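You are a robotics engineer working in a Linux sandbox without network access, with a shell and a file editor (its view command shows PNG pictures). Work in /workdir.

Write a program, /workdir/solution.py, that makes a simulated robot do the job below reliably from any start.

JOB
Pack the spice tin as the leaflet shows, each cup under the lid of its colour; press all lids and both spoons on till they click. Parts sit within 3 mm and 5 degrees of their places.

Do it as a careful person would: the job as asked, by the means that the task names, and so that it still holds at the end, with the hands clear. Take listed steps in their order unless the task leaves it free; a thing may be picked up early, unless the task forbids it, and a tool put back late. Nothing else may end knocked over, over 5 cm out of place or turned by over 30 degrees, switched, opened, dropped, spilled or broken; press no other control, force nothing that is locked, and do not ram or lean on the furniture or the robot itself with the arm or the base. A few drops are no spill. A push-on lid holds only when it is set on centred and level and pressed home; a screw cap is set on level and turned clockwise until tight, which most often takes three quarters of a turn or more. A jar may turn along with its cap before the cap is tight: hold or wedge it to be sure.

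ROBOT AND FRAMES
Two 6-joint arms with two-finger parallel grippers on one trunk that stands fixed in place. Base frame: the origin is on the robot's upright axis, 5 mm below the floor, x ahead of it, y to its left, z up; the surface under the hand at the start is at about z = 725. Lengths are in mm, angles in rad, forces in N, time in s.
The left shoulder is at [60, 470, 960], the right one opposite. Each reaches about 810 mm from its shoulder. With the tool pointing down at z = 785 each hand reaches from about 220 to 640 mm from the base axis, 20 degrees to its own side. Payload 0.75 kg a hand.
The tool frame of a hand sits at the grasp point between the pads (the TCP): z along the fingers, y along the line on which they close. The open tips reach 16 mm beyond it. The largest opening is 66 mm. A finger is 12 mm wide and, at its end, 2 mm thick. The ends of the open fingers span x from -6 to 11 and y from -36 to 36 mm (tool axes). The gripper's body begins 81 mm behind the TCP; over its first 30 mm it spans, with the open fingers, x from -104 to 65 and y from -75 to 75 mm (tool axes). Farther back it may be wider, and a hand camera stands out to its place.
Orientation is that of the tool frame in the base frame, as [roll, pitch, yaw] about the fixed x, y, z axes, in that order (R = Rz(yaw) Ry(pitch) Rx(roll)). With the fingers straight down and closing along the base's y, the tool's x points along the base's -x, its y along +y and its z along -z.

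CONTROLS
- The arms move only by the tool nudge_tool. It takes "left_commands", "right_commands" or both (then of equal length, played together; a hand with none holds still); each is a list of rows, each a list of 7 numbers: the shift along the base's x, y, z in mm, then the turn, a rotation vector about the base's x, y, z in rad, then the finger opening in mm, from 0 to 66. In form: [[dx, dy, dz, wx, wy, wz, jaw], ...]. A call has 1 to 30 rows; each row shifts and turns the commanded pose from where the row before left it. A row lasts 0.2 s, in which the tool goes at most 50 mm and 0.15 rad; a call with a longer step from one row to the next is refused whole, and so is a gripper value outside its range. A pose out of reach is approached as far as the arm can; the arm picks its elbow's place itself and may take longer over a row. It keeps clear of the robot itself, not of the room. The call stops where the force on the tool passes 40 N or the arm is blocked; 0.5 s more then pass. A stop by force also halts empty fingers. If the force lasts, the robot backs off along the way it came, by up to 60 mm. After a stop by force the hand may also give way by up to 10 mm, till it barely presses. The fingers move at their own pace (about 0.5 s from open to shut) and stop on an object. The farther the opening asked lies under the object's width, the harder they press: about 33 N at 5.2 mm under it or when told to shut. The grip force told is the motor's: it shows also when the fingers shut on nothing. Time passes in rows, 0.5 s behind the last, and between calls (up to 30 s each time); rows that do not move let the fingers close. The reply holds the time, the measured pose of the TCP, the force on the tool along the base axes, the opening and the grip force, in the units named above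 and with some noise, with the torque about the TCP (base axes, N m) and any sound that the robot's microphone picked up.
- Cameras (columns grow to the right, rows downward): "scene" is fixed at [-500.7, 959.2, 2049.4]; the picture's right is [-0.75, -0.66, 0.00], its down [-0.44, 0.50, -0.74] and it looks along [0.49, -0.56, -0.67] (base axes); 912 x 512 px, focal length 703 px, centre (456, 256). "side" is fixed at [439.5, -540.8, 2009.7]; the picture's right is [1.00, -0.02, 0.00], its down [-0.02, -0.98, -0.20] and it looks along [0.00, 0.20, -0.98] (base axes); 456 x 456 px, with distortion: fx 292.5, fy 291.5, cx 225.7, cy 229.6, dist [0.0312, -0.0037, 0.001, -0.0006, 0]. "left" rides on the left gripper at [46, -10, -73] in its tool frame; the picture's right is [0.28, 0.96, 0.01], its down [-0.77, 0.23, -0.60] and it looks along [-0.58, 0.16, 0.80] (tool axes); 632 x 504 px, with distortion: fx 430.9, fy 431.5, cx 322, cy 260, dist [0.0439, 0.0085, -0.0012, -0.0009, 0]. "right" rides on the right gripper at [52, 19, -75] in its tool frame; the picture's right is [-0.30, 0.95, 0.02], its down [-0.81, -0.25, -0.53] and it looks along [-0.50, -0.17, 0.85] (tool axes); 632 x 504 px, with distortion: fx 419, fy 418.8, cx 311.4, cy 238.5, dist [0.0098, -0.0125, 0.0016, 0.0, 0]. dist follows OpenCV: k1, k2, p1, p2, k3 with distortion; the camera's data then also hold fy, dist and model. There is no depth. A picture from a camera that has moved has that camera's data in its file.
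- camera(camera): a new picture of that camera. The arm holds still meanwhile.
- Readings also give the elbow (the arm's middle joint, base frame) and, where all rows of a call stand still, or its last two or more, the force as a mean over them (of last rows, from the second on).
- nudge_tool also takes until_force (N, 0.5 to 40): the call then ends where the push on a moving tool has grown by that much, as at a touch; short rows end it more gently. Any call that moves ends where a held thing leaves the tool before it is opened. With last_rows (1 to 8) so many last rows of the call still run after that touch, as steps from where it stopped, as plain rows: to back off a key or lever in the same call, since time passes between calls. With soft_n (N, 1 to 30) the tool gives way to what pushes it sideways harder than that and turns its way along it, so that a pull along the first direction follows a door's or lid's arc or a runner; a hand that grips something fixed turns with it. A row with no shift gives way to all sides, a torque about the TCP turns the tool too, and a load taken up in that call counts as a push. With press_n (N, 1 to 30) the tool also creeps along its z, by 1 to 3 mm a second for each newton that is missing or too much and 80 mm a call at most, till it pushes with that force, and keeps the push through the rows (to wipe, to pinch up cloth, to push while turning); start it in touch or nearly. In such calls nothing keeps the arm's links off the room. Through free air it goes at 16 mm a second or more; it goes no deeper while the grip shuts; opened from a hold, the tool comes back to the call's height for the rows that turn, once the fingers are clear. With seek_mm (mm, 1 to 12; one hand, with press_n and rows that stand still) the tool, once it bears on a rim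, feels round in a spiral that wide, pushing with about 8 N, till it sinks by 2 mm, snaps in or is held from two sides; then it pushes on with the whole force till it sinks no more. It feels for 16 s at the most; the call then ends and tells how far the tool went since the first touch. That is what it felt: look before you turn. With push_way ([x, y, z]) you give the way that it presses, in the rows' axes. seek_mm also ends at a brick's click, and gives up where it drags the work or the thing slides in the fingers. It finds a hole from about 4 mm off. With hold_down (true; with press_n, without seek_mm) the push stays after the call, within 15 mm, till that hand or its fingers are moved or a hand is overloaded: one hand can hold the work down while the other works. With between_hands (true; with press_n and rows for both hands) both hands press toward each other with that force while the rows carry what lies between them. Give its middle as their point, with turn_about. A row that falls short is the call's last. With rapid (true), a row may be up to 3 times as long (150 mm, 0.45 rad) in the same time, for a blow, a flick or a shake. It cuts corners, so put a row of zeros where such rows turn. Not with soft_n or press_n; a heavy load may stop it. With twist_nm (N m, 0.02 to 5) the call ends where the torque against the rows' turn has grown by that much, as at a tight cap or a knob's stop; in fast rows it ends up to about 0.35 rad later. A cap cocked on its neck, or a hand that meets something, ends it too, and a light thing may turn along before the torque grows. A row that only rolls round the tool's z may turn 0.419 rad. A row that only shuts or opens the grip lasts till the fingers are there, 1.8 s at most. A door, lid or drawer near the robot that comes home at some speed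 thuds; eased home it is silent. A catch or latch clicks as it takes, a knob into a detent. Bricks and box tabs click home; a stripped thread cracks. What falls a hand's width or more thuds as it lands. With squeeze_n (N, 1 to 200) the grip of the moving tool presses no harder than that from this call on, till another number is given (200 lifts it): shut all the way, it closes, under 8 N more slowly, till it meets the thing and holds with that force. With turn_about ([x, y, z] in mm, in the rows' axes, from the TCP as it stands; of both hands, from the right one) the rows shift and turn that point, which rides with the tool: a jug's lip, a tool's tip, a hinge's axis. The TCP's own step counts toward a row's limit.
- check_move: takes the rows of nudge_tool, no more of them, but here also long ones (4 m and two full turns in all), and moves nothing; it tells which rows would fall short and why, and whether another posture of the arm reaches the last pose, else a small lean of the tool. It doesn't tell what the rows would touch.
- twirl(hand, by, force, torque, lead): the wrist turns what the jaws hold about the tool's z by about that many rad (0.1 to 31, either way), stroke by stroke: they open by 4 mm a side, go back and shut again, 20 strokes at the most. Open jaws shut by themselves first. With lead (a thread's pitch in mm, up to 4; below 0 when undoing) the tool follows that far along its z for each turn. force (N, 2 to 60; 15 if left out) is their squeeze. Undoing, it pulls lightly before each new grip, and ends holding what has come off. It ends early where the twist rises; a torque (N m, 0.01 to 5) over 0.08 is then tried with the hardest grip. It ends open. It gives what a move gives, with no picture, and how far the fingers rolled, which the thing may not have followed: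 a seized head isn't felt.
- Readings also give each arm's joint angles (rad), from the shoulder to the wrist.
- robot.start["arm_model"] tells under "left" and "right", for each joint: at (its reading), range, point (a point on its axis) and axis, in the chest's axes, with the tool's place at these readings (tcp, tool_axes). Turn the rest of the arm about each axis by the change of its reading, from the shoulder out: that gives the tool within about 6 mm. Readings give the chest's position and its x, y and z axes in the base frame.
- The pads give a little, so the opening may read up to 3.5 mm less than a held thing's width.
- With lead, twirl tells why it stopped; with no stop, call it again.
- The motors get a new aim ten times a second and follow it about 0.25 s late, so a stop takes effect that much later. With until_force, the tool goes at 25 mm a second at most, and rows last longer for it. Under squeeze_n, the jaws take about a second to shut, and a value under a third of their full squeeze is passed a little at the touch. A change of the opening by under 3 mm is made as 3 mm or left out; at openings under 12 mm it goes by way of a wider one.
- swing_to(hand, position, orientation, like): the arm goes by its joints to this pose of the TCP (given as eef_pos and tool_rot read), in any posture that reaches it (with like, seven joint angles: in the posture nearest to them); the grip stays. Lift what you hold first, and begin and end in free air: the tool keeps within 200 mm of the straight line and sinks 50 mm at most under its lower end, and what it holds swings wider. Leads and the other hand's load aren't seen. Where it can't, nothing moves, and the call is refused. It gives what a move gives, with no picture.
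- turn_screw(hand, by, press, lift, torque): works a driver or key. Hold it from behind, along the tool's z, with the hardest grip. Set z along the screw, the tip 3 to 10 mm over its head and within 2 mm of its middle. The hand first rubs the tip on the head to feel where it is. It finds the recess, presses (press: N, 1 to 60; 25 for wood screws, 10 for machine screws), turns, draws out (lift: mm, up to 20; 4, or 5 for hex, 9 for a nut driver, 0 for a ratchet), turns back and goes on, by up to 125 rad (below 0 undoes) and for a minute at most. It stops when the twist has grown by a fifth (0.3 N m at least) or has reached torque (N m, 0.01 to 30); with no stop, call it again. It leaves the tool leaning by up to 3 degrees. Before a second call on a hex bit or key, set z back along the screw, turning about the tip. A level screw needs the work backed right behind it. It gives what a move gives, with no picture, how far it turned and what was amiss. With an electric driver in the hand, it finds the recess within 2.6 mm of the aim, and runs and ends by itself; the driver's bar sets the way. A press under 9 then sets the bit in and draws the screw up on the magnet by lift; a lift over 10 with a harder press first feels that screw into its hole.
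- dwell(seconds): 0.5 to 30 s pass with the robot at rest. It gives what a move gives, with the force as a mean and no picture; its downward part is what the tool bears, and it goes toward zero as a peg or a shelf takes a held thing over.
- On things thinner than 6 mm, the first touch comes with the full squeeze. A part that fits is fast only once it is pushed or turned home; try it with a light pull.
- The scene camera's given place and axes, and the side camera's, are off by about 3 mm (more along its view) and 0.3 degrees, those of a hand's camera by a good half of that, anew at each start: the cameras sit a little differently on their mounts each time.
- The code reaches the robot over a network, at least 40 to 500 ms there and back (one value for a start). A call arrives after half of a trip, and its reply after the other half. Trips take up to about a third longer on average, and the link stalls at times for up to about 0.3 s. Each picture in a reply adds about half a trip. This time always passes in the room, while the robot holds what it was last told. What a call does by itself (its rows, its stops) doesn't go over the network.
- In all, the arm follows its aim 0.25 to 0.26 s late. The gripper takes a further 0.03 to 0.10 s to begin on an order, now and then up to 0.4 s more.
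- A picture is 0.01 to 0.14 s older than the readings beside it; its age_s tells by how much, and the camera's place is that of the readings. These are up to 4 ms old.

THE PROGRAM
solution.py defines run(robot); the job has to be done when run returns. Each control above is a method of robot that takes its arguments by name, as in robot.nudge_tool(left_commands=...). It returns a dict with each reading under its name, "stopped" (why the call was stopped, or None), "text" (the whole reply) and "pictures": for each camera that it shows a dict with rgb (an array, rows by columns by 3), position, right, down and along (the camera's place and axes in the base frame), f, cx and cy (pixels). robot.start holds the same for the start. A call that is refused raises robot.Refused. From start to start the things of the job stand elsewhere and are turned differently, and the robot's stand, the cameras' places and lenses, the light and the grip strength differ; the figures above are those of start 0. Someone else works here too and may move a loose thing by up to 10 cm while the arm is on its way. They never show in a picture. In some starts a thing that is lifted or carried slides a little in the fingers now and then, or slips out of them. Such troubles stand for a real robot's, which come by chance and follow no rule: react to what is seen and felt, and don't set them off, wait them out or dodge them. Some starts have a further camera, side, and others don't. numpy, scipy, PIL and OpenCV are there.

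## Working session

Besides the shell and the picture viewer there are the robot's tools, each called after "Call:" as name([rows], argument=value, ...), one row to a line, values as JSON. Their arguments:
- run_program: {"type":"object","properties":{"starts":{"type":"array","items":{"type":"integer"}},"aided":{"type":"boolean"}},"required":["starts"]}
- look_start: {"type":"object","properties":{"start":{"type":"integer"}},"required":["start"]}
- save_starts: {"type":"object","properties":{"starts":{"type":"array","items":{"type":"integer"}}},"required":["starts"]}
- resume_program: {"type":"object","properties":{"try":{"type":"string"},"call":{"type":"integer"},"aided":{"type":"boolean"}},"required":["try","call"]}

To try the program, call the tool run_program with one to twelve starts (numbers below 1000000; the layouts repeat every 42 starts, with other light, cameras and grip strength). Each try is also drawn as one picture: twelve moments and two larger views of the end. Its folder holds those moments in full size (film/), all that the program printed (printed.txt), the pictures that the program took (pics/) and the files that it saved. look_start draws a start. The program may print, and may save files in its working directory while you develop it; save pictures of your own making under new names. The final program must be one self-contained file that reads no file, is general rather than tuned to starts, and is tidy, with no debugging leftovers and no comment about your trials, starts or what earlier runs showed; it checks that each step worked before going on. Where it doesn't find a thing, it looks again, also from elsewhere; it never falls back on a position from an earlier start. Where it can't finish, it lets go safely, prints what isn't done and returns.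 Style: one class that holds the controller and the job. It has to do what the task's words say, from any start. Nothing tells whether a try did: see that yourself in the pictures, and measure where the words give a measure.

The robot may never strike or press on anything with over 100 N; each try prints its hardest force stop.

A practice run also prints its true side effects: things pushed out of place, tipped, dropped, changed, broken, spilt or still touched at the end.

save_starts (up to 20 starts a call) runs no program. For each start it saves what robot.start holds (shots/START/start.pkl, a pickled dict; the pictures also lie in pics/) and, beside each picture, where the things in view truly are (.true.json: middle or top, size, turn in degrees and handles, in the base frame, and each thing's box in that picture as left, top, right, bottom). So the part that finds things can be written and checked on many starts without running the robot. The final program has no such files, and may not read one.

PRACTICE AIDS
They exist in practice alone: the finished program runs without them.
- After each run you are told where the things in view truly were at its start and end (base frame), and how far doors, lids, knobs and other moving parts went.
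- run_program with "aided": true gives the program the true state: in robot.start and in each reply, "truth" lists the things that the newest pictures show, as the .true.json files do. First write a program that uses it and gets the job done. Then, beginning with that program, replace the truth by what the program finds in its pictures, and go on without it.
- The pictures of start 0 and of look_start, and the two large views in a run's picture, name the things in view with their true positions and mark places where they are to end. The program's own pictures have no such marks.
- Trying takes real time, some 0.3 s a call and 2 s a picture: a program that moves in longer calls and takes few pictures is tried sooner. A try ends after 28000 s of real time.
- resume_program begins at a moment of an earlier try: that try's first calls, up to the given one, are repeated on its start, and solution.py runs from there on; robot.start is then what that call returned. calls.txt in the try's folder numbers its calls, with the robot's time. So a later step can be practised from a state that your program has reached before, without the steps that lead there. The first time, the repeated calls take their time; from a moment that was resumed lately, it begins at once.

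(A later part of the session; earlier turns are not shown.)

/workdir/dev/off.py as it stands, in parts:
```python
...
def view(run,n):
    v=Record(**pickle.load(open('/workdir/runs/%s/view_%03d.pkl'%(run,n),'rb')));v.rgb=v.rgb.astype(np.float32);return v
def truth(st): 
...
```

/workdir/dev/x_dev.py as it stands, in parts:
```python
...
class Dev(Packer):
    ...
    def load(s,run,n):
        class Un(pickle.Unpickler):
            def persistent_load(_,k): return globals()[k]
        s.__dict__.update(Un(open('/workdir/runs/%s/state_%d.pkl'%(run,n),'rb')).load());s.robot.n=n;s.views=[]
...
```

Call:
run_program(starts=[19,36,11,24], aided=true)

```text
start 19: the program ran to its end; ended at 1372 s after 855 calls; force stops 6, the hardest at 42 N; side effects: none; picture: runs/032_start19/film.png
truly, at the start (base frame, mm): round spice tin middle [481.0, -20.0, 743.0], turned -82.0 degrees; salt cup middle [635.0, -303.0, 736.0], turned -81.0 degrees; turmeric cup middle [572.0, -261.0, 736.0], turned 98.0 degrees; mustard cup middle [554.0, -346.0, 736.0], turned -146.0 degrees; chilli cup middle [507.0, -222.0, 736.0], turned 176.0 degrees; cardamom cup middle [621.0, -213.0, 736.0], turned -174.0 degrees; masala cup middle [576.0, -160.0, 736.0], turned -49.0 degrees; cumin cup middle [505.0, -292.0, 736.0], turned -43.0 degrees; white cup lid middle [407.0, 360.0, 727.0], turned 1.0 degrees; yellow cup lid middle [354.0, 410.0, 727.0], turned -76.0 degrees; black cup lid middle [506.0, 438.0, 727.0], turned -31.0 degrees; red cup lid middle [375.0, 480.0, 727.0], turned 7.0 degrees; green cup lid middle [456.0, 493.0, 727.0], turned -130.0 degrees; orange cup lid middle [475.0, 364.0, 727.0], turned 13.0 degrees; brown cup lid middle [427.0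, 421.0, 727.0], turned -179.0 degrees; glass tin lid middle [488.0, 204.0, 736.0], turned -161.0 degrees
truly, at the end (base frame, mm): round spice tin middle [460.0, -6.0, 743.0], turned -82.0 degrees; salt cup middle [460.0, -5.0, 736.0], turned -67.0 degrees; turmeric cup middle [418.0, -45.0, 736.0], turned 126.0 degrees; mustard cup middle [472.0, -61.0, 736.0], turned -38.0 degrees; chilli cup middle [407.0, 11.0, 736.0], turned 154.0 degrees; cardamom cup middle [503.0, 32.0, 736.0], turned -156.0 degrees; masala cup middle [449.0, 50.0, 736.0], turned -4.0 degrees; cumin cup middle [514.0, -23.0, 736.0], turned 45.0 degrees; white cup lid middle [460.0, -5.0, 759.0], turned 29.0 degrees; yellow cup lid middle [418.0, -45.0, 759.0], turned 163.0 degrees; black cup lid middle [472.0, -61.0, 759.0], turned -120.0 degrees; red cup lid middle [514.0, -23.0, 759.0], turned -117.0 degrees; green cup lid middle [503.0, 32.0, 759.0], turned 124.0 degrees; orange cup lid middle [449.0, 50.0, 759.0], turned -17.0 degrees; brown cup lid middle [407.0, 11.0, 759.0], turned 151.0 degrees; glass tin lid middle [460.0, -6.0, 781.0], turned -139.0 degrees
OUBLE 422 put the white lid sits askew in the fingers
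388-434 white lid l1/36 -- 115.3
434-466 white lid l1/36 ok 116.2
466-500 yellow lid l2/36 ok 116.0
500-528 black lid l5/48 ok 115.9
528-559 red lid l4/48 ok 115.9
559-589 green lid l1/36 ok 115.9
589-622 orange lid l0/18 ok 115.9
622-660 brown lid l0/18 ok 114.3
660-754 tidy 114.3 2.2
754-785 glass lid l1/36 ok (array([ 0.,  0., 50.]), 0)
  ! 795 {'stopped': 'stopped in row 3 (left hand): the force on the tool passed its limit at 40 N (the readings are from after the stop); the commanded pose is now the measured one'}
785-795 first spoon l3/30 -- 
  TROUBLE 795 _transfer the left arm was stopped: stopped in row 3 (left hand): the force on the tool passed its l
795-804 first spoon l3/30 -- 
  TROUBLE 804 _transfer the fingers did not get down to the first spoon
  ! 812 {'stopped': 'stopped in row 3 (left hand): the force on the tool passed its limit at 40 N (the readings are from after the stop); the commanded pose is now the measured one'}
804-812 first spoon l3/30 -- 
  TROUBLE 812 _transfer the left arm was stopped: stopped in row 3 (left hand): the force on the tool passed its l
  ! 821 {'stopped': 'stopped in row 3 (left hand): the force on the tool passed its limit at 40 N (the readings are from after the stop); the commanded pose is now the measured one'}
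812-821 first spoon l3/30 -- 
  TROUBLE 821 _transfer the left arm was stopped: stopped in row 3 (left hand): the force on the tool passed its l
  ! 830 {'stopped': 'stopped in row 2 (left hand): the force on the tool passed its limit at 40 N (the readings are from after the stop); the commanded pose is now the measured one'}
821-830 first spoon l3/30 -- 
  TROUBLE 830 _transfer the left arm was stopped: stopped in row 2 (left hand): the force on the tool passed its l
830-839 first spoon l3/30 -- 
  TROUBLE 839 _transfer the fingers did not get down to the first spoon
  ! 848 {'stopped': 'stopped in row 3 (left hand): the force on the tool passed its limit at 42 N (the readings are from after the stop); the commanded pose is now the measured one'}
839-848 first spoon l3/30 -- 
  TROUBLE 848 _transfer the left arm was stopped: stopped in row 3 (left hand): the force on the tool passed its l
848-851 first spoon l3/30 -- 
  TROUBLE 851 _transfer the first spoon has turned
851-854 first spoon l3/30 -- 
  TROUBLE 854 _transfer the first spoon has turned
Stopped because the first spoon has turned. Not packed: first spoon, second spoon.
END 855 1371.9

start 36: the program ran to its end; ended at 1564 s after 1004 calls; force stops 0; side effects: none; picture: runs/032_start36/film.png
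truly, at the start (base frame, mm): round spice tin middle [436.0, -239.0, 747.0], turned -98.0 degrees; salt cup middle [350.0, -383.0, 740.0], turned 158.0 degrees; turmeric cup middle [318.0, -577.0, 740.0], turned 144.0 degrees; mustard cup middle [272.0, -420.0, 740.0], turned 5.0 degrees; chilli cup middle [336.0, -476.0, 740.0], turned 15.0 degrees; cardamom cup middle [426.0, -534.0, 740.0], turned 51.0 degrees; masala cup middle [424.0, -461.0, 740.0], turned -26.0 degrees; cumin cup middle [265.0, -497.0, 740.0], turned 131.0 degrees; white cup lid middle [482.0, 145.0, 732.0], turned -46.0 degrees; yellow cup lid middle [450.0, 198.0, 732.0], turned 119.0 degrees; black cup lid middle [596.0, 162.0, 732.0], turned -96.0 degrees; red cup lid middle [513.0, 265.0, 732.0], turned -14.0 degrees; green cup lid middle [548.0, 111.0, 732.0], turned 80.0 degrees; orange cup lid middle [574.0, 238.0, 732.0], turned -31.0 degrees; brown cup lid middle [529.0, 186.0, 732.0], turned -3.0 degrees; glass tin lid middle [484.0, -9.0, 740.0], turned -143.0 degrees
truly, at the end (base frame, mm): round spice tin middle [434.0, -240.0, 747.0], turned -98.0 degrees; salt cup middle [435.0, -241.0, 740.0], turned 171.0 degrees; turmeric cup middle [383.0, -266.0, 740.0], turned -168.0 degrees; mustard cup middle [429.0, -295.0, 740.0], turned 74.0 degrees; chilli cup middle [481.0, -270.0, 740.0], turned -1.0 degrees; cardamom cup middle [484.0, -216.0, 740.0], turned 96.0 degrees; masala cup middle [439.0, -184.0, 740.0], turned 63.0 degrees; cumin cup middle [388.0, -209.0, 740.0], turned 99.0 degrees; white cup lid middle [435.0, -241.0, 763.0], turned -122.0 degrees; yellow cup lid middle [383.0, -266.0, 763.0], turned 107.0 degrees; black cup lid middle [429.0, -295.0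, 763.0], turned -161.0 degrees; red cup lid middle [481.0, -270.0, 763.0], turned -44.0 degrees; green cup lid middle [484.0, -216.0, 763.0], turned 18.0 degrees; orange cup lid middle [439.0, -184.0, 763.0], turned -92.0 degrees; brown cup lid middle [388.0, -209.0, 763.0], turned -48.0 degrees; glass tin lid middle [434.0, -240.0, 784.0], turned -155.0 degrees
66 survey size 1.006 [ 440.2 -235.6  719.6] [446, 801]
66-99 white cup r0/0 ok 
99-123 yellow cup r0/0 ok 1.4
123-151 black cup r0/0 ok 1.4
151-163 red cup r0/0 -- 1.4
  TROUBLE 163 _transfer the fingers missed the red cup
  seek 166 170 red cup [-11.4 -65.9   1.4]
163-170 red cup r0/0 -- 1.4
  TROUBLE 170 _transfer the red cup was moved
170-195 red cup r0/0 ok 1.5
195-225 green cup r0/0 ok 2.0
225-251 orange cup r0/0 ok 2.0
251-273 brown cup r0/0 ok 2.0
273-297 tidy 1.4 1.1
297-316 white lid l6/42 -- 1.4
316-348 white lid r0/0 ok 1.0
348-369 yellow lid l6/42 -- 1.0
369-401 yellow lid r0/0 ok 3.6
401-421 black lid l6/42 -- 3.6
  TROUBLE 455 put the black lid did not click
  TROUBLE 483 put the black lid did not click
421-507 black lid r0/0 ok 2.9
507-525 red lid l6/42 -- 2.9
525-558 red lid r0/0 ok 3.1
558-578 green lid l6/42 -- 3.1
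578-612 green lid r0/0 ok 3.1
612-632 orange lid l6/42 -- 3.1
632-672 orange lid r0/0 ok 3.0
672-691 brown lid l6/42 -- 3.0
  TROUBLE 728 put the brown lid did not click
  TROUBLE 750 put the brown lid did not click
691-776 brown lid r0/0 ok 4.1
776-799 tidy 1.8 1.6
799-828 glass lid r1/36 ok (array([ 0.,  0., 48.]), 0)
  TROUBLE 861 put the second spoon did not click
  TROUBLE 886 put the second spoon did not click
  TROUBLE 905 put the second spoon did not click
828-922 second spoon r1/6 -- 
  TROUBLE 950 put the second spoon did not click
922-971 second spoon r1/0 ok 
971-999 first spoon r5/42 ok 
END 1004 1563.6

start 11: the program ran to its end; ended at 1202 s after 600 calls; force stops 9, the hardest at 57 N; side effects: none; picture: runs/032_start11/film.png
truly, at the start (base frame, mm): round spice tin middle [294.0, -59.0, 755.0], turned 109.0 degrees; salt cup middle [499.0, -338.0, 747.0], turned 110.0 degrees; turmeric cup middle [341.0, -355.0, 747.0], turned -119.0 degrees; mustard cup middle [392.0, -217.0, 747.0], turned -127.0 degrees; chilli cup middle [339.0, -277.0, 747.0], turned -56.0 degrees; cardamom cup middle [426.0, -285.0, 747.0], turned 114.0 degrees; masala cup middle [477.0, -240.0, 747.0], turned 60.0 degrees; cumin cup middle [437.0, -370.0, 747.0], turned -138.0 degrees; white cup lid middle [292.0, 386.0, 739.0], turned 35.0 degrees; yellow cup lid middle [364.0, 394.0, 739.0], turned 96.0 degrees; black cup lid middle [333.0, 335.0, 739.0], turned -75.0 degrees; red cup lid middle [211.0, 378.0, 739.0], turned -145.0 degrees; green cup lid middle [242.0, 442.0, 739.0], turned -129.0 degrees; orange cup lid middle [315.0, 454.0, 739.0], turned 119.0 degrees; brown cup lid middle [272.0, 312.0, 739.0], turned 148.0 degrees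; glass tin lid middle [340.0, 163.0, 747.0], turned -146.0 degrees
truly, at the end (base frame, mm): round spice tin middle [294.0, -58.0, 755.0], turned 108.0 degrees; salt cup middle [295.0, -59.0, 747.0], turned 156.0 degrees; turmeric cup middle [244.0, -28.0, 747.0], turned -3.0 degrees; mustard cup middle [244.0, -88.0, 747.0], turned -115.0 degrees; chilli cup middle [294.0, -115.0, 747.0], turned 3.0 degrees; cardamom cup middle [343.0, -86.0, 747.0], turned 53.0 degrees; masala cup middle [345.0, -29.0, 747.0], turned 59.0 degrees; cumin cup middle [295.0, 0.0, 747.0], turned -64.0 degrees; white cup lid middle [295.0, -59.0, 771.0], turned 70.0 degrees; yellow cup lid middle [244.0, -28.0, 771.0], turned 32.0 degrees; black cup lid middle [244.0, -88.0, 771.0], turned -76.0 degrees; red cup lid middle [294.0, -115.0, 771.0], turned -56.0 degrees; green cup lid middle [343.0, -86.0, 771.0], turned -55.0 degrees; orange cup lid middle [345.0, -29.0, 771.0], turned 135.0 degrees; brown cup lid middle [295.0, 0.0, 771.0], turned 118.0 degrees; glass tin lid middle [294.0, -58.0, 793.0], turned 149.0 degrees
 tool passed its limit at 45 N (the readings are from after the stop); the commanded pose is now the measured one'}
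550-557 first spoon r591/48 -- 
  TROUBLE 557 _transfer the left arm was stopped: stopped in row 4 (left hand): the force on the tool passed its l
  ! 564 {'stopped': 'stopped in row 4 (left hand): the force on the tool passed its limit at 44 N (the readings are from after the stop); the commanded pose is now the measured one'}
557-564 first spoon r599/48 -- 
  TROUBLE 564 _transfer the left arm was stopped: stopped in row 4 (left hand): the force on the tool passed its l
  ! 571 {'stopped': 'stopped in row 4 (left hand): the force on the tool passed its limit at 57 N (the readings are from after the stop); the commanded pose is now the measured one'}
564-571 first spoon r598/48 -- 
  TROUBLE 571 _transfer the left arm was stopped: stopped in row 4 (left hand): the force on the tool passed its l
  ! 578 {'stopped': 'stopped in row 4 (left hand): the force on the tool passed its limit at 54 N (the readings are from after the stop); the commanded pose is now the measured one'}
571-578 first spoon r604/48 -- 
  TROUBLE 578 _transfer the left arm was stopped: stopped in row 4 (left hand): the force on the tool passed its l
  ! 585 {'stopped': 'stopped in row 4 (left hand): the force on the tool passed its limit at 52 N (the readings are from after the stop); the commanded pose is now the measured one'}
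578-585 first spoon r602/48 -- 
  TROUBLE 585 _transfer the left arm was stopped: stopped in row 4 (left hand): the force on the tool passed its l
  ! 592 {'stopped': 'stopped in row 4 (left hand): the force on the tool passed its limit at 54 N (the readings are from after the stop); the commanded pose is now the measured one'}
585-592 first spoon r601/48 -- 
  TROUBLE 592 _transfer the left arm was stopped: stopped in row 4 (left hand): the force on the tool passed its l
  ! 599 {'stopped': 'stopped in row 4 (left hand): the force on the tool passed its limit at 40 N (the readings are from after the stop); the commanded pose is now the measured one'}
592-599 first spoon r605/48 -- 
  TROUBLE 599 _transfer the left arm was stopped: stopped in row 4 (left hand): the force on the tool passed its l
Stopped because the left arm was stopped: stopped in row 4 (left hand): the force on the tool passed its limit at 40 N (the readings are from after the stop); the commanded pose is now the measured one. Not packed: first spoon, second spoon.
END 600 1202.2

start 24: the program ran to its end; ended at 984 s after 440 calls; force stops 0; side effects: masala chilli on the floor; picture: runs/032_start24/film.png
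truly, at the start (base frame, mm): round spice tin middle [583.0, -83.0, 747.0], turned -75.0 degrees; salt cup middle [439.0, -353.0, 740.0], turned 172.0 degrees; turmeric cup middle [477.0, -247.0, 740.0], turned 134.0 degrees; mustard cup middle [545.0, -232.0, 740.0], turned -101.0 degrees; chilli cup middle [515.0, -384.0, 740.0], turned -73.0 degrees; cardamom cup middle [585.0, -347.0, 740.0], turned 23.0 degrees; masala cup middle [619.0, -257.0, 740.0], turned -109.0 degrees; cumin cup middle [514.0, -320.0, 740.0], turned -3.0 degrees; white cup lid middle [642.0, 414.0, 732.0], turned -99.0 degrees; yellow cup lid middle [535.0, 369.0, 732.0], turned 144.0 degrees; black cup lid middle [628.0, 285.0, 732.0], turned -96.0 degrees; red cup lid middle [597.0, 342.0, 732.0], turned 59.0 degrees; green cup lid middle [580.0, 420.0, 732.0], turned 62.0 degrees; orange cup lid middle [554.0, 290.0, 732.0], turned -90.0 degrees; brown cup lid middle [672.0, 354.0, 732.0], turned -100.0 degrees; glass tin lid middle [585.0, 159.0, 740.0], turned 50.0 degrees
truly, at the end (base frame, mm): round spice tin middle [468.0, -5.0, 747.0], turned -77.0 degrees; salt cup middle [471.0, -3.0, 740.0], turned 154.0 degrees; turmeric cup middle [428.0, -38.0, 740.0], turned 150.0 degrees; mustard cup middle [476.0, -55.0, 740.0], turned -25.0 degrees; chilli cup middle [-1475.0, -154.0, 25.0], turned -54.0 degrees; cardamom cup middle [585.0, -346.0, 740.0], turned 23.0 degrees; masala cup middle [620.0, -257.0, 740.0], turned -109.0 degrees; cumin cup middle [514.0, -320.0, 740.0], turned -3.0 degrees; white cup lid middle [642.0, 414.0, 732.0], turned -99.0 degrees; yellow cup lid middle [535.0, 369.0, 732.0], turned 144.0 degrees; black cup lid middle [628.0, 285.0, 732.0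], turned -96.0 degrees; red cup lid middle [597.0, 342.0, 732.0], turned 59.0 degrees; green cup lid middle [580.0, 420.0, 732.0], turned 62.0 degrees; orange cup lid middle [554.0, 290.0, 732.0], turned -90.0 degrees; brown cup lid middle [672.0, 354.0, 732.0], turned -100.0 degrees; glass tin lid middle [585.0, 159.0, 740.0], turned 50.0 degrees
66 survey size 0.932 [580.1 -88.3 717.3] [645, 762]
  seek 75 79 tin [ 6.8 -3.5  0.2]
  seek 89 93 tin [ 6.9 -3.4 -0.1]
93-131 white cup r1/36 ok 
131-164 yellow cup r0/12 ok 3.6
164-190 black cup r1/24 ok 3.6
  seek 203 225 tin [0. 0. 0.]
  TROUBLE 225 put the tin was not found
  ! 240 {'heard': 'thud'}
  ! 242 {'heard': 'thud, thud'}
  seek 230 252 tin [0. 0. 0.]
  TROUBLE 252 put the tin was not found
  seek 253 271 red cup [0. 0. 0.]
190-271 red cup r4/48 -- 3.6
  TROUBLE 271 _transfer the red cup was not found
  seek 275 292 red cup [0. 0. 0.]
271-292 red cup r4/48 -- 3.6
  TROUBLE 292 _transfer the red cup was not found
  seek 296 313 red cup [0. 0. 0.]
292-313 red cup r4/48 -- 3.6
  TROUBLE 313 _transfer the red cup was not found
  seek 317 334 red cup [0. 0. 0.]
313-334 red cup r4/48 -- 3.6
  TROUBLE 334 _transfer the red cup was not found
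  seek 338 355 red cup [0. 0. 0.]
334-355 red cup r4/48 -- 3.6
  TROUBLE 355 _transfer the red cup was not found
  seek 359 376 red cup [0. 0. 0.]
355-376 red cup r4/48 -- 3.6
  TROUBLE 376 _transfer the red cup was not found
  seek 380 397 red cup [0. 0. 0.]
376-397 red cup r4/48 -- 3.6
  TROUBLE 397 _transfer the red cup was not found
  seek 401 418 red cup [0. 0. 0.]
397-418 red cup r4/48 -- 3.6
  TROUBLE 418 _transfer the red cup was not found
  seek 422 439 red cup [0. 0. 0.]
418-439 red cup r4/48 -- 3.6
  TROUBLE 439 _transfer the red cup was not found
Stopped because the red cup was not found. Not packed: red cup, green cup, orange cup, brown cup, white lid, yellow lid, black lid, red lid, green lid, orange lid, brown lid, glass lid, first spoon, second spoon.
END 440 984.0
```

```bash
cd /workdir; head -30 runs/032_start19/printed.txt | cut -c1-150; head -28 runs/032_start11/printed.txt | cut -c1-150; awk '$1>=190 && $1<=245' runs/032_start24/trace.txt | cut -c1-140
```

```text
66 survey size 1.033 [479.3 -22.7 713.5] [613, 646]
  seek 77 82 tin [ 1.3  0.7 -0.1]
82-114 white cup r1/30 ok 
114-136 yellow cup r0/6 ok 1.0
136-165 black cup r1/24 ok 1.0
  TROUBLE 175 put the red cup slipped from the fingers
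  seek 176 180 red cup [-16.9 -12.3  -0.8]
165-180 red cup r3/42 -- 1.0
  TROUBLE 189 put the red cup slipped from the fingers
  seek 190 194 red cup [ 84.4 -94.   -1.3]
180-194 red cup r3/42 -- 1.0
194-221 red cup r3/42 ok 171.7
221-248 green cup r3/48 ok 176.2
248-277 orange cup r4/42 ok 178.8
  seek 280 284 brown cup [-13.7  77.4   0.5]
277-284 brown cup r3/36 -- 178.8
  TROUBLE 284 _transfer the brown cup was moved
284-310 brown cup r3/36 ok 116.2
310-388 tidy 115.3 1.7
  ! 414 {'stopped': 'stopped in row 2 (left hand): the force on the tool passed its limit at 40 N (the readings are from after the stop); the commande
  TROUBLE 414 _press the left arm was stopped: stopped in row 2 (left hand): the force on the tool passed its l
  TROUBLE 414 put the white lid did not click
  TROUBLE 418 put the white lid sits askew in the fingers
  TROUBLE 422 put the white lid sits askew in the fingers
388-434 white lid l1/36 -- 115.3
434-466 white lid l1/36 ok 116.2
466-500 yellow lid l2/36 ok 116.0
500-528 black lid l5/48 ok 115.9
528-559 red lid l4/48 ok 115.9
559-589 green lid l1/36 ok 115.9
66 survey size 1.040 [298.3 -57.1 725.5] [476, 578]
66-93 white cup r0/0 ok 
93-123 yellow cup r0/12 ok 0.9
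123-148 black cup r0/24 ok 1.1
148-171 red cup r0/0 ok 1.3
171-193 green cup r0/0 ok 1.3
193-221 orange cup r0/0 ok 1.4
221-243 brown cup r0/0 ok 1.3
243-247 tidy 1.3 0.9
247-277 white lid l1/18 ok 1.4
277-308 yellow lid l0/0 ok 4.1
308-339 black lid l1/18 ok 3.5
339-367 red lid l3/42 ok 3.5
367-377 green lid l2/42 -- 3.5
  TROUBLE 377 _transfer the fingers missed the green lid
  seek 380 384 green lid [  2.5 -56.    0.6]
377-384 green lid l2/42 -- 3.5
  TROUBLE 384 _transfer the green lid was moved
384-418 green lid l2/42 ok 3.5
418-453 orange lid l1/18 ok 3.4
453-481 brown lid l0/0 ok 3.5
481-505 tidy 1.5 1.6
505-535 glass lid l0/18 ok (array([ 0.,  0., 49.]), 0)
  ! 543 {'stopped': 'stopped in row 3 (left hand): the force on the tool passed its limit at 52 N (the readings are from after the stop); the commande
535-543 first spoon r542/60 -- 
  TROUBLE 543 _transfer the left arm was stopped: stopped in row 3 (left hand): the force on the tool passed its l
  ! 550 {'stopped': 'stopped in row 4 (left hand): the force on the tool passed its limit at 42 N (the readings are from after the stop); the commande
543-550 first spoon r563/54 -- 
190 376.4 r goal [472.4 -56.3 805.8] miss [ 0.4 -0.5 -2.1] [-7.7  5.8 -2.3] F [ 0.4  0.8 -7.7] w 22.7 spare [  0.4 -13.4  17.4   2.1 -11.6  
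    190 TRANSFER red cup
191 380.2 r goal [ 490.8 -421.7  824.4] miss [ 4.  -0.9  2.4] [-2.5 -4.5  7.7] F [2.2 0.5 6.6] w 65.8 spare [  1.3  -4.1  18.   10.7 -10.4  
194 383.4 r goal [ 510.3 -387.4  783.5] miss [-3.1 -0.5  0.4] [-0.3  7.1  2. ] F [-6.7 -1.   5.5] w 23.2 spare [ 1.2  5.4 -7.5  3.4 -3.9  1.
195 385.0 r goal [ 510.4 -387.4  775.5] miss [ 1.9 -0.3  0.4] [-2.1 -4.3  2.8] F [-9.  -0.6  7.3] w 23.2 spare [ 1.3  2.9 -0.9  6.4 -3.9  1.
196 386.1 r goal [ 510.4 -387.4  775.4] miss [ 0.4  0.3 -1.3] [ 0.9 -0.9 -6.4] F [11.8 -1.1 -8.4] w 23.2 spare [ 0.3 -0.  -2.1 -0.8  2.7  2.
    196 GUIDE [ 0.4  0.3 -1.4] tol 1.5 calls 2
197 387.5 r goal [ 510.3 -387.4  765.8] miss [0.4 0.4 1.1] [ 0.2 -3.4  1.5] F [ 0.6 -0.3  4.9] w 23.2 spare [-0.5  2.5 -2.5 -2.6  3.1  5.2]
    197 GUIDE [0.5 0.4 1.1] tol 1.0 calls 1
199 395.6 r goal [ 511.  -388.2  821.7] miss [-1.  -0.1 -0.7] [-3.3  2.2  6.4] F [ -0.9   0.6 -11.1] w 37.0 spare [ 1.2  0.5 -1.5  7.2 -0.8 
    200 HOLD red cup w 37.0 [-1.   3.   1.8] [-32.    5.9  16.5]
202 404.2 r goal [463.8 -16.9 840.3] miss [-0.9  1.7 -0.6] [ 1.2  0.9 -5.4] F [1.8 2.  4.3] w 37.0 spare [-3.2 -5.9  9.5 -0.6 -6.2 -6.5]
    203 HOLD red cup w 37.0 [ 0.1 -0.   0.1] [-0.4 -0.4  0.2]
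    203 SEE [463.4  -9.  718.5] head -139.4 [] [4.8 0.2 0.4]
204 407.4 r goal [260.   25.9 977.3] miss [-0.1 -1.7 -0.1] [-0.   0.8  0.1] F [ 0.4 -0.2 -8.5] w 37.2 spare [ 0.1  4.7 -7.6 -0.8  1.7 -2.8]
207 415.9 r goal [ 367.7 -359.   977.3] miss [ 0.7 -0.2  0.5] [-6.1  0.  -1.5] F [13.7  1.   0.9] w 37.2 spare [-2.6 -0.6  4.6  7.  -0.7 -7.
210 424.8 r goal [260.   25.9 977.3] miss [-0.5  1.6 -0.2] [-2.8  3.3  4.7] F [ 5.4 24.   2.7] w 37.5 spare [-0.4 -6.1 10.9 -4.2 -5.1  8. ]
213 432.9 r goal [ 367.7 -359.   977.3] miss [ 0.1 -1.7  0.7] [-9.1 -0.6 -0.1] F [13.7  1.   0.8] w 37.5 spare [ 0.2  1.7  3.6 10.5 -3.  -5.
216 443.1 r goal [ 260.  -102.   977.3] miss [-0.3  2.2 -0.9] [ 0.8 10.5 -0.7] F [ 4.6 16.8  0.9] w 37.8 spare [  2.3  -7.7  11.5 -10.8  -2.
219 452.9 r goal [ 261.6 -567.8  977.3] miss [-1.2 -0.8 -0.6] [-4.4  8.1  3.2] F [  8.2 -10.    1.5] w 37.8 spare [-1.1 -1.7  1.8  9.5 -1.3 
221 458.6 r goal [ 330.1 -339.5 1085. ] miss [-1.6  0.1 -0.8] [ 1.  -0.4 -2.8] F [-5.9 -4.9 -4.2] w 37.8 spare [-4.7  5.1 -6.4  3.7  2.  -8.
222 461.7 l goal [487.6 175.3 977.3] miss [ 0.2 -0.9  0.1] [-1.5  1.4 -1.7] F [ 0.8 -2.   5.6] w 66.1 spare [-2.9 -2.8  5.6 -1.7 -2.6  1.6]
224 465.4 l goal [489.  339.8 977.3] miss [ 0.2 -1.1  1.8] [ 0.1 -4.5 -1.9] F [16.3 -5.2  2. ] w 66.1 spare [-3.6  1.5  3.4  0.6 -1.  -1.3]
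    225 TROUBLE put the tin was not found
226 469.2 r goal [ 328.5 -339.1 1139.3] miss [ 0.5 -2.  -0.5] [-2.3  0.9 -2.7] F [ -7.5  -5.3 -10.3] w 38.1 spare [ 2.3  5.  -4.   2.3  0.2 
    227 HOLD red cup w 38.1 [ 0.5 -0.7  0.6] [13.6  1.  -7.2]
228 472.1 l goal [ 330.1  339.5 1085. ] miss [ 1.6 -1.1  1.3] [-5.8 -4.2 -2.1] F [12.  -4.3  4.9] w 66.1 spare [-0.  -2.   7.  -2.6  1.7  3.
229 476.2 r goal [472.1 -19.8 841.6] miss [-2.2 -0.2 -0.4] [ 6.   1.6 -6.8] F [1.9 3.1 4.2] w 38.1 spare [ -2.    6.6 -13.7  -0.1   6.6 -13.
    230 HOLD red cup w 38.1 [-0.  -0.1  0.2] [ 1.8 -1.1 -0.9]
    230 SEE [463.4  -9.  718.5] head -139.4 [] [4.8 0.2 0.4]
231 479.4 r goal [260.   25.9 977.3] miss [-0.1 -1.8 -3.8] [-0.4  1.6 -2.7] F [ 1.3  0.9 -8.9] w 38.1 spare [  0.6   4.9 -22.    0.7  13.9 -
234 487.8 r goal [ 367.7 -359.   977.3] miss [0.3 0.3 0.2] [-9.3  3.  -2.2] F [13.4  1.9  1.5] w 38.4 spare [ -6.2  -0.9   4.8  10.5  -1.  -
237 496.7 r goal [260.   25.9 977.3] miss [-1.2  1.8 -0.7] [-0.8  7.7 -5.5] F [ 6.1 23.3  1.7] w 38.4 spare [ -0.9  -9.2  15.5  -7.6 -10.2  
240 504.9 r goal [ 367.7 -359.   977.3] miss [0.8 0.6 0.1] [-9.9  0.2  0.1] F [12.4  1.3  0.9] w 45.4 spare [ -7.5  -1.9   5.7  10.8   1.1 -
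243 515.2 r goal [ 260.  -102.   977.3] miss [-0.6  2.1 -0.6] [0.3 8.9 0.8] F [ 5.1 16.8  0.9] w 45.4 spare [ 0.8 -6.6 10.5 -9.1 -3.3  6.3]
```

```bash
cd /workdir && ls runs/032_start24 | grep -E "_(19|20|21|22|23)[0-9]" | tr '\n' ' '; ls runs/032_start24/pics | sed -n '50,80p' | tr '\n' ' '; cat v/mont.py
```

```text
fit_193_1.jpg fit_200_1.jpg fit_203_1.jpg fit_203_2.jpg fit_203_3.jpg fit_227_1.jpg fit_230_1.jpg fit_230_2.jpg fit_230_3.jpg state_190.pkl view_193.pkl view_200.pkl view_203.pkl view_205.pkl view_208.pkl view_211.pkl view_214.pkl view_217.pkl view_220.pkl view_223.pkl view_225.pkl view_227.pkl view_230.pkl view_232.pkl view_235.pkl view_238.pkl 060_left.png 062_left.json 062_left.png 066_right.json 066_right.png 069_right.json 069_right.png 071_right.json 071_right.png 074_right.json 074_right.png 076_right.json 076_right.png 079_right.json 079_right.png 081_right.json 081_right.png 083_right.json 083_right.png 088_right.json 088_right.png 097_right.json 097_right.png 099_right.json 099_right.png 103_right.json 103_right.png 113_right.json 113_right.png 115_right.json 115_right.png import sys
from PIL import Image, ImageDraw
# usage: mont.py out cols scale files...
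out,cols,sc=sys.argv[1],int(sys.argv[2]),float(sys.argv[3])
ims=[Image.open(f).convert('RGB') for f in sys.argv[4:]]
ims=[m.resize((int(m.width*sc),int(m.height*sc)),Image.LANCZOS) for m in ims]
w=max(m.width for m in ims);h=max(m.height for m in ims)
c=Image.new('RGB',(w*cols,h*((len(ims)+cols-1)//cols)))
for i,m in enumerate(ims):
    ImageDraw.Draw(m).text((3,3),sys.argv[4+i].split('/')[-1],fill=(0,255,255))
    c.paste(m,(w*(i%cols),h*(i//cols)))
c.save(out)
```

```bash
cd /workdir/runs/032_start24 && python ../../v/mont.py ../../v/a.png 3 0.9 fit_193_1.jpg fit_200_1.jpg fit_203_1.jpg fit_203_2.jpg fit_203_3.jpg pics/205_right.png; grep -E "SEE|HOLD|TRANSFER" trace.txt | head -40 | cut -c1-140
```

```text
    69 SEE [579.8 -88.3 717.2] head 0.0 ['tin'] []
    82 SEE [501.6 -63.3 717.4] head 0.0 ['tin'] []
    93 TRANSFER white cup
    106 HOLD white cup w 36.7 [-0.7  2.4  0.2] [-16.2 -12.    6. ]
    108 HOLD white cup w 36.7 [-0.3  0.3  0.1] [ -6.1 -14.6   2.3]
    108 SEE [467.4  -8.4 717.4] head -139.6 ['tin'] []
    123 HOLD white cup w 37.0 [-0.4  0.4  0.4] [ -9.6 -19.4   3.8]
    123 SEE [467.4  -8.4 717.4] head -139.6 [] []
    131 TRANSFER yellow cup
    143 HOLD yellow cup w 35.6 [-0.8  0.3  0. ] [12.4 11.  -1.5]
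    145 HOLD yellow cup w 35.6 [ 0.1  0.  -0.1] [-1.1  0.7  0.1]
    145 SEE [467.2  -8.3 717.3] head -139.6 ['tin'] [1.3]
    160 HOLD yellow cup w 36.1 [-0.3  0.1  0.3] [-1.7 -3.6  0.2]
    160 SEE [464.5  -8.6 718.3] head -139.6 ['tin', 'white cup'] [4.8]
    164 TRANSFER black cup
    176 HOLD black cup w 35.6 [ 0.1 -0.  -0.5] [26.2  5.4 -6.3]
    178 HOLD black cup w 35.6 [-0.   0.   0.1] [ 0.1 -0.2 -0. ]
    178 SEE [465.7  -8.7 717.8] head -139.4 ['tin'] [4.8 0.2]
    186 HOLD black cup w 35.8 [ 0.2 -0.  -0.2] [ 5.2  5.4 -1.1]
    186 SEE [463.4  -9.  718.5] head -139.4 ['white cup'] [4.8 0.2]
    190 TRANSFER red cup
    200 HOLD red cup w 37.0 [-1.   3.   1.8] [-32.    5.9  16.5]
    203 HOLD red cup w 37.0 [ 0.1 -0.   0.1] [-0.4 -0.4  0.2]
    203 SEE [463.4  -9.  718.5] head -139.4 [] [4.8 0.2 0.4]
    227 HOLD red cup w 38.1 [ 0.5 -0.7  0.6] [13.6  1.  -7.2]
    230 HOLD red cup w 38.1 [-0.  -0.1  0.2] [ 1.8 -1.1 -0.9]
    230 SEE [463.4  -9.  718.5] head -139.4 [] [4.8 0.2 0.4]
    271 TRANSFER red cup
    292 TRANSFER red cup
    313 TRANSFER red cup
    334 TRANSFER red cup
    355 TRANSFER red cup
    376 TRANSFER red cup
    397 TRANSFER red cup
    418 TRANSFER red cupTraceback (most recent call last):
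  File "/workdir/runs/032_start24/../../v/mont.py", line 5, in <module>
    ims=[Image.open(f).convert('RGB') for f in sys.argv[4:]]
         ~~~~~~~~~~^^^
    fp = builtins.open(filename, "rb")
FileNotFoundError: [Errno 2] No such file or directory: 'pics/205_right.png'
```

View /workdir/v/a.png

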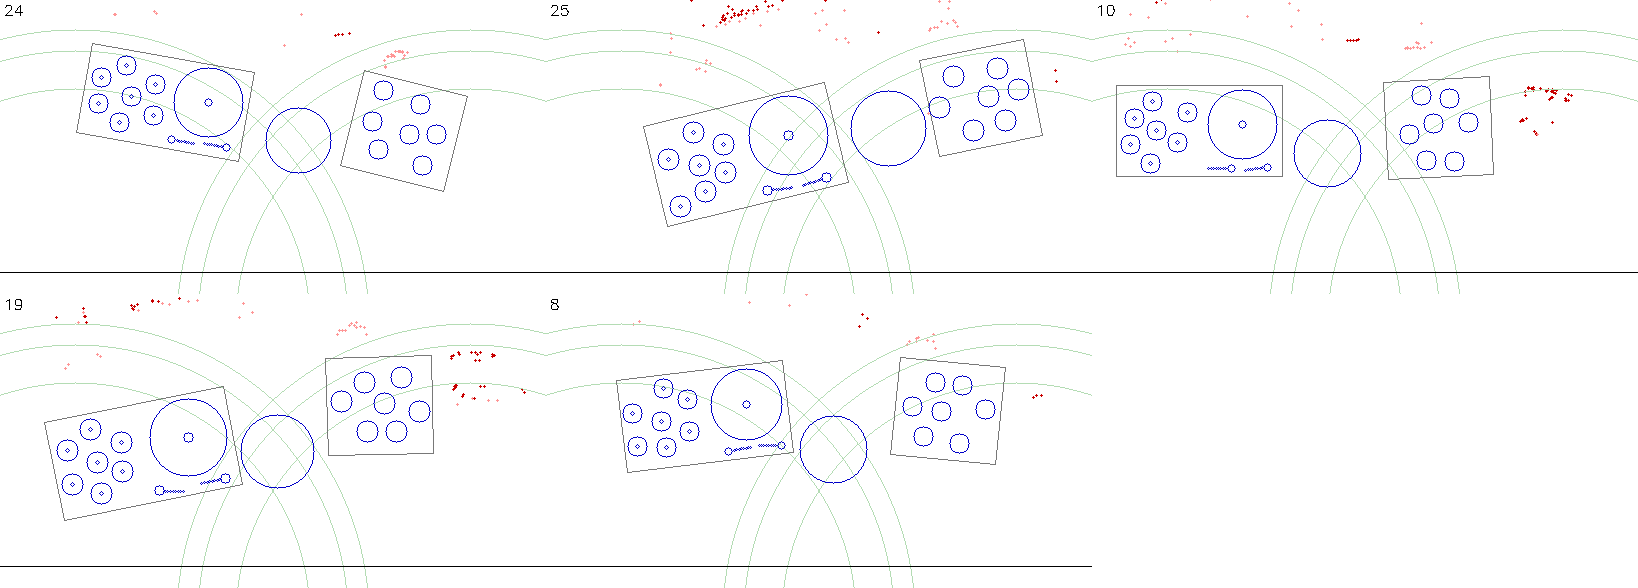

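```bash
cd /workdir && cat > v/sh.py <<'E'
import sys,pickle,cv2,numpy as np,glob
# sh.py run cols scale items (N = raw view, N_k = fit picture)
run,cols,sc=glob.glob('/workdir/runs/'+sys.argv[1])[0],int(sys.argv[2]),float(sys.argv[3]);ims=[]
for it in sys.argv[4:]:
    if '_' in it: n,k=it.split('_');im=cv2.imread('%s/fit_%03d_%s.jpg'%(run,int(n),k))
    else:
        v=pickle.load(open('%s/view_%03d.pkl'%(run,int(it)),'rb'));im=np.ascontiguousarray(v['rgb'][...,::-1]);cv2.putText(im,it,(5,20),0,.6,(255,0,255),2)
    if im is not None: ims.append(cv2.resize(im,None,fx=sc,fy=sc,interpolation=cv2.INTER_AREA if sc<1 else cv2.INTER_CUBIC))
ims+=[ims[0]*0]*(-len(ims)%cols);cv2.imwrite('/workdir/v/a.png',np.vstack([np.hstack(ims[i:i+cols]) for i in range(0,len(ims),cols)]))
E
python v/sh.py 032_start24 3 0.9 145_2 178_2 203_1 203_2 203_3 205
```

```text
(no output)
```

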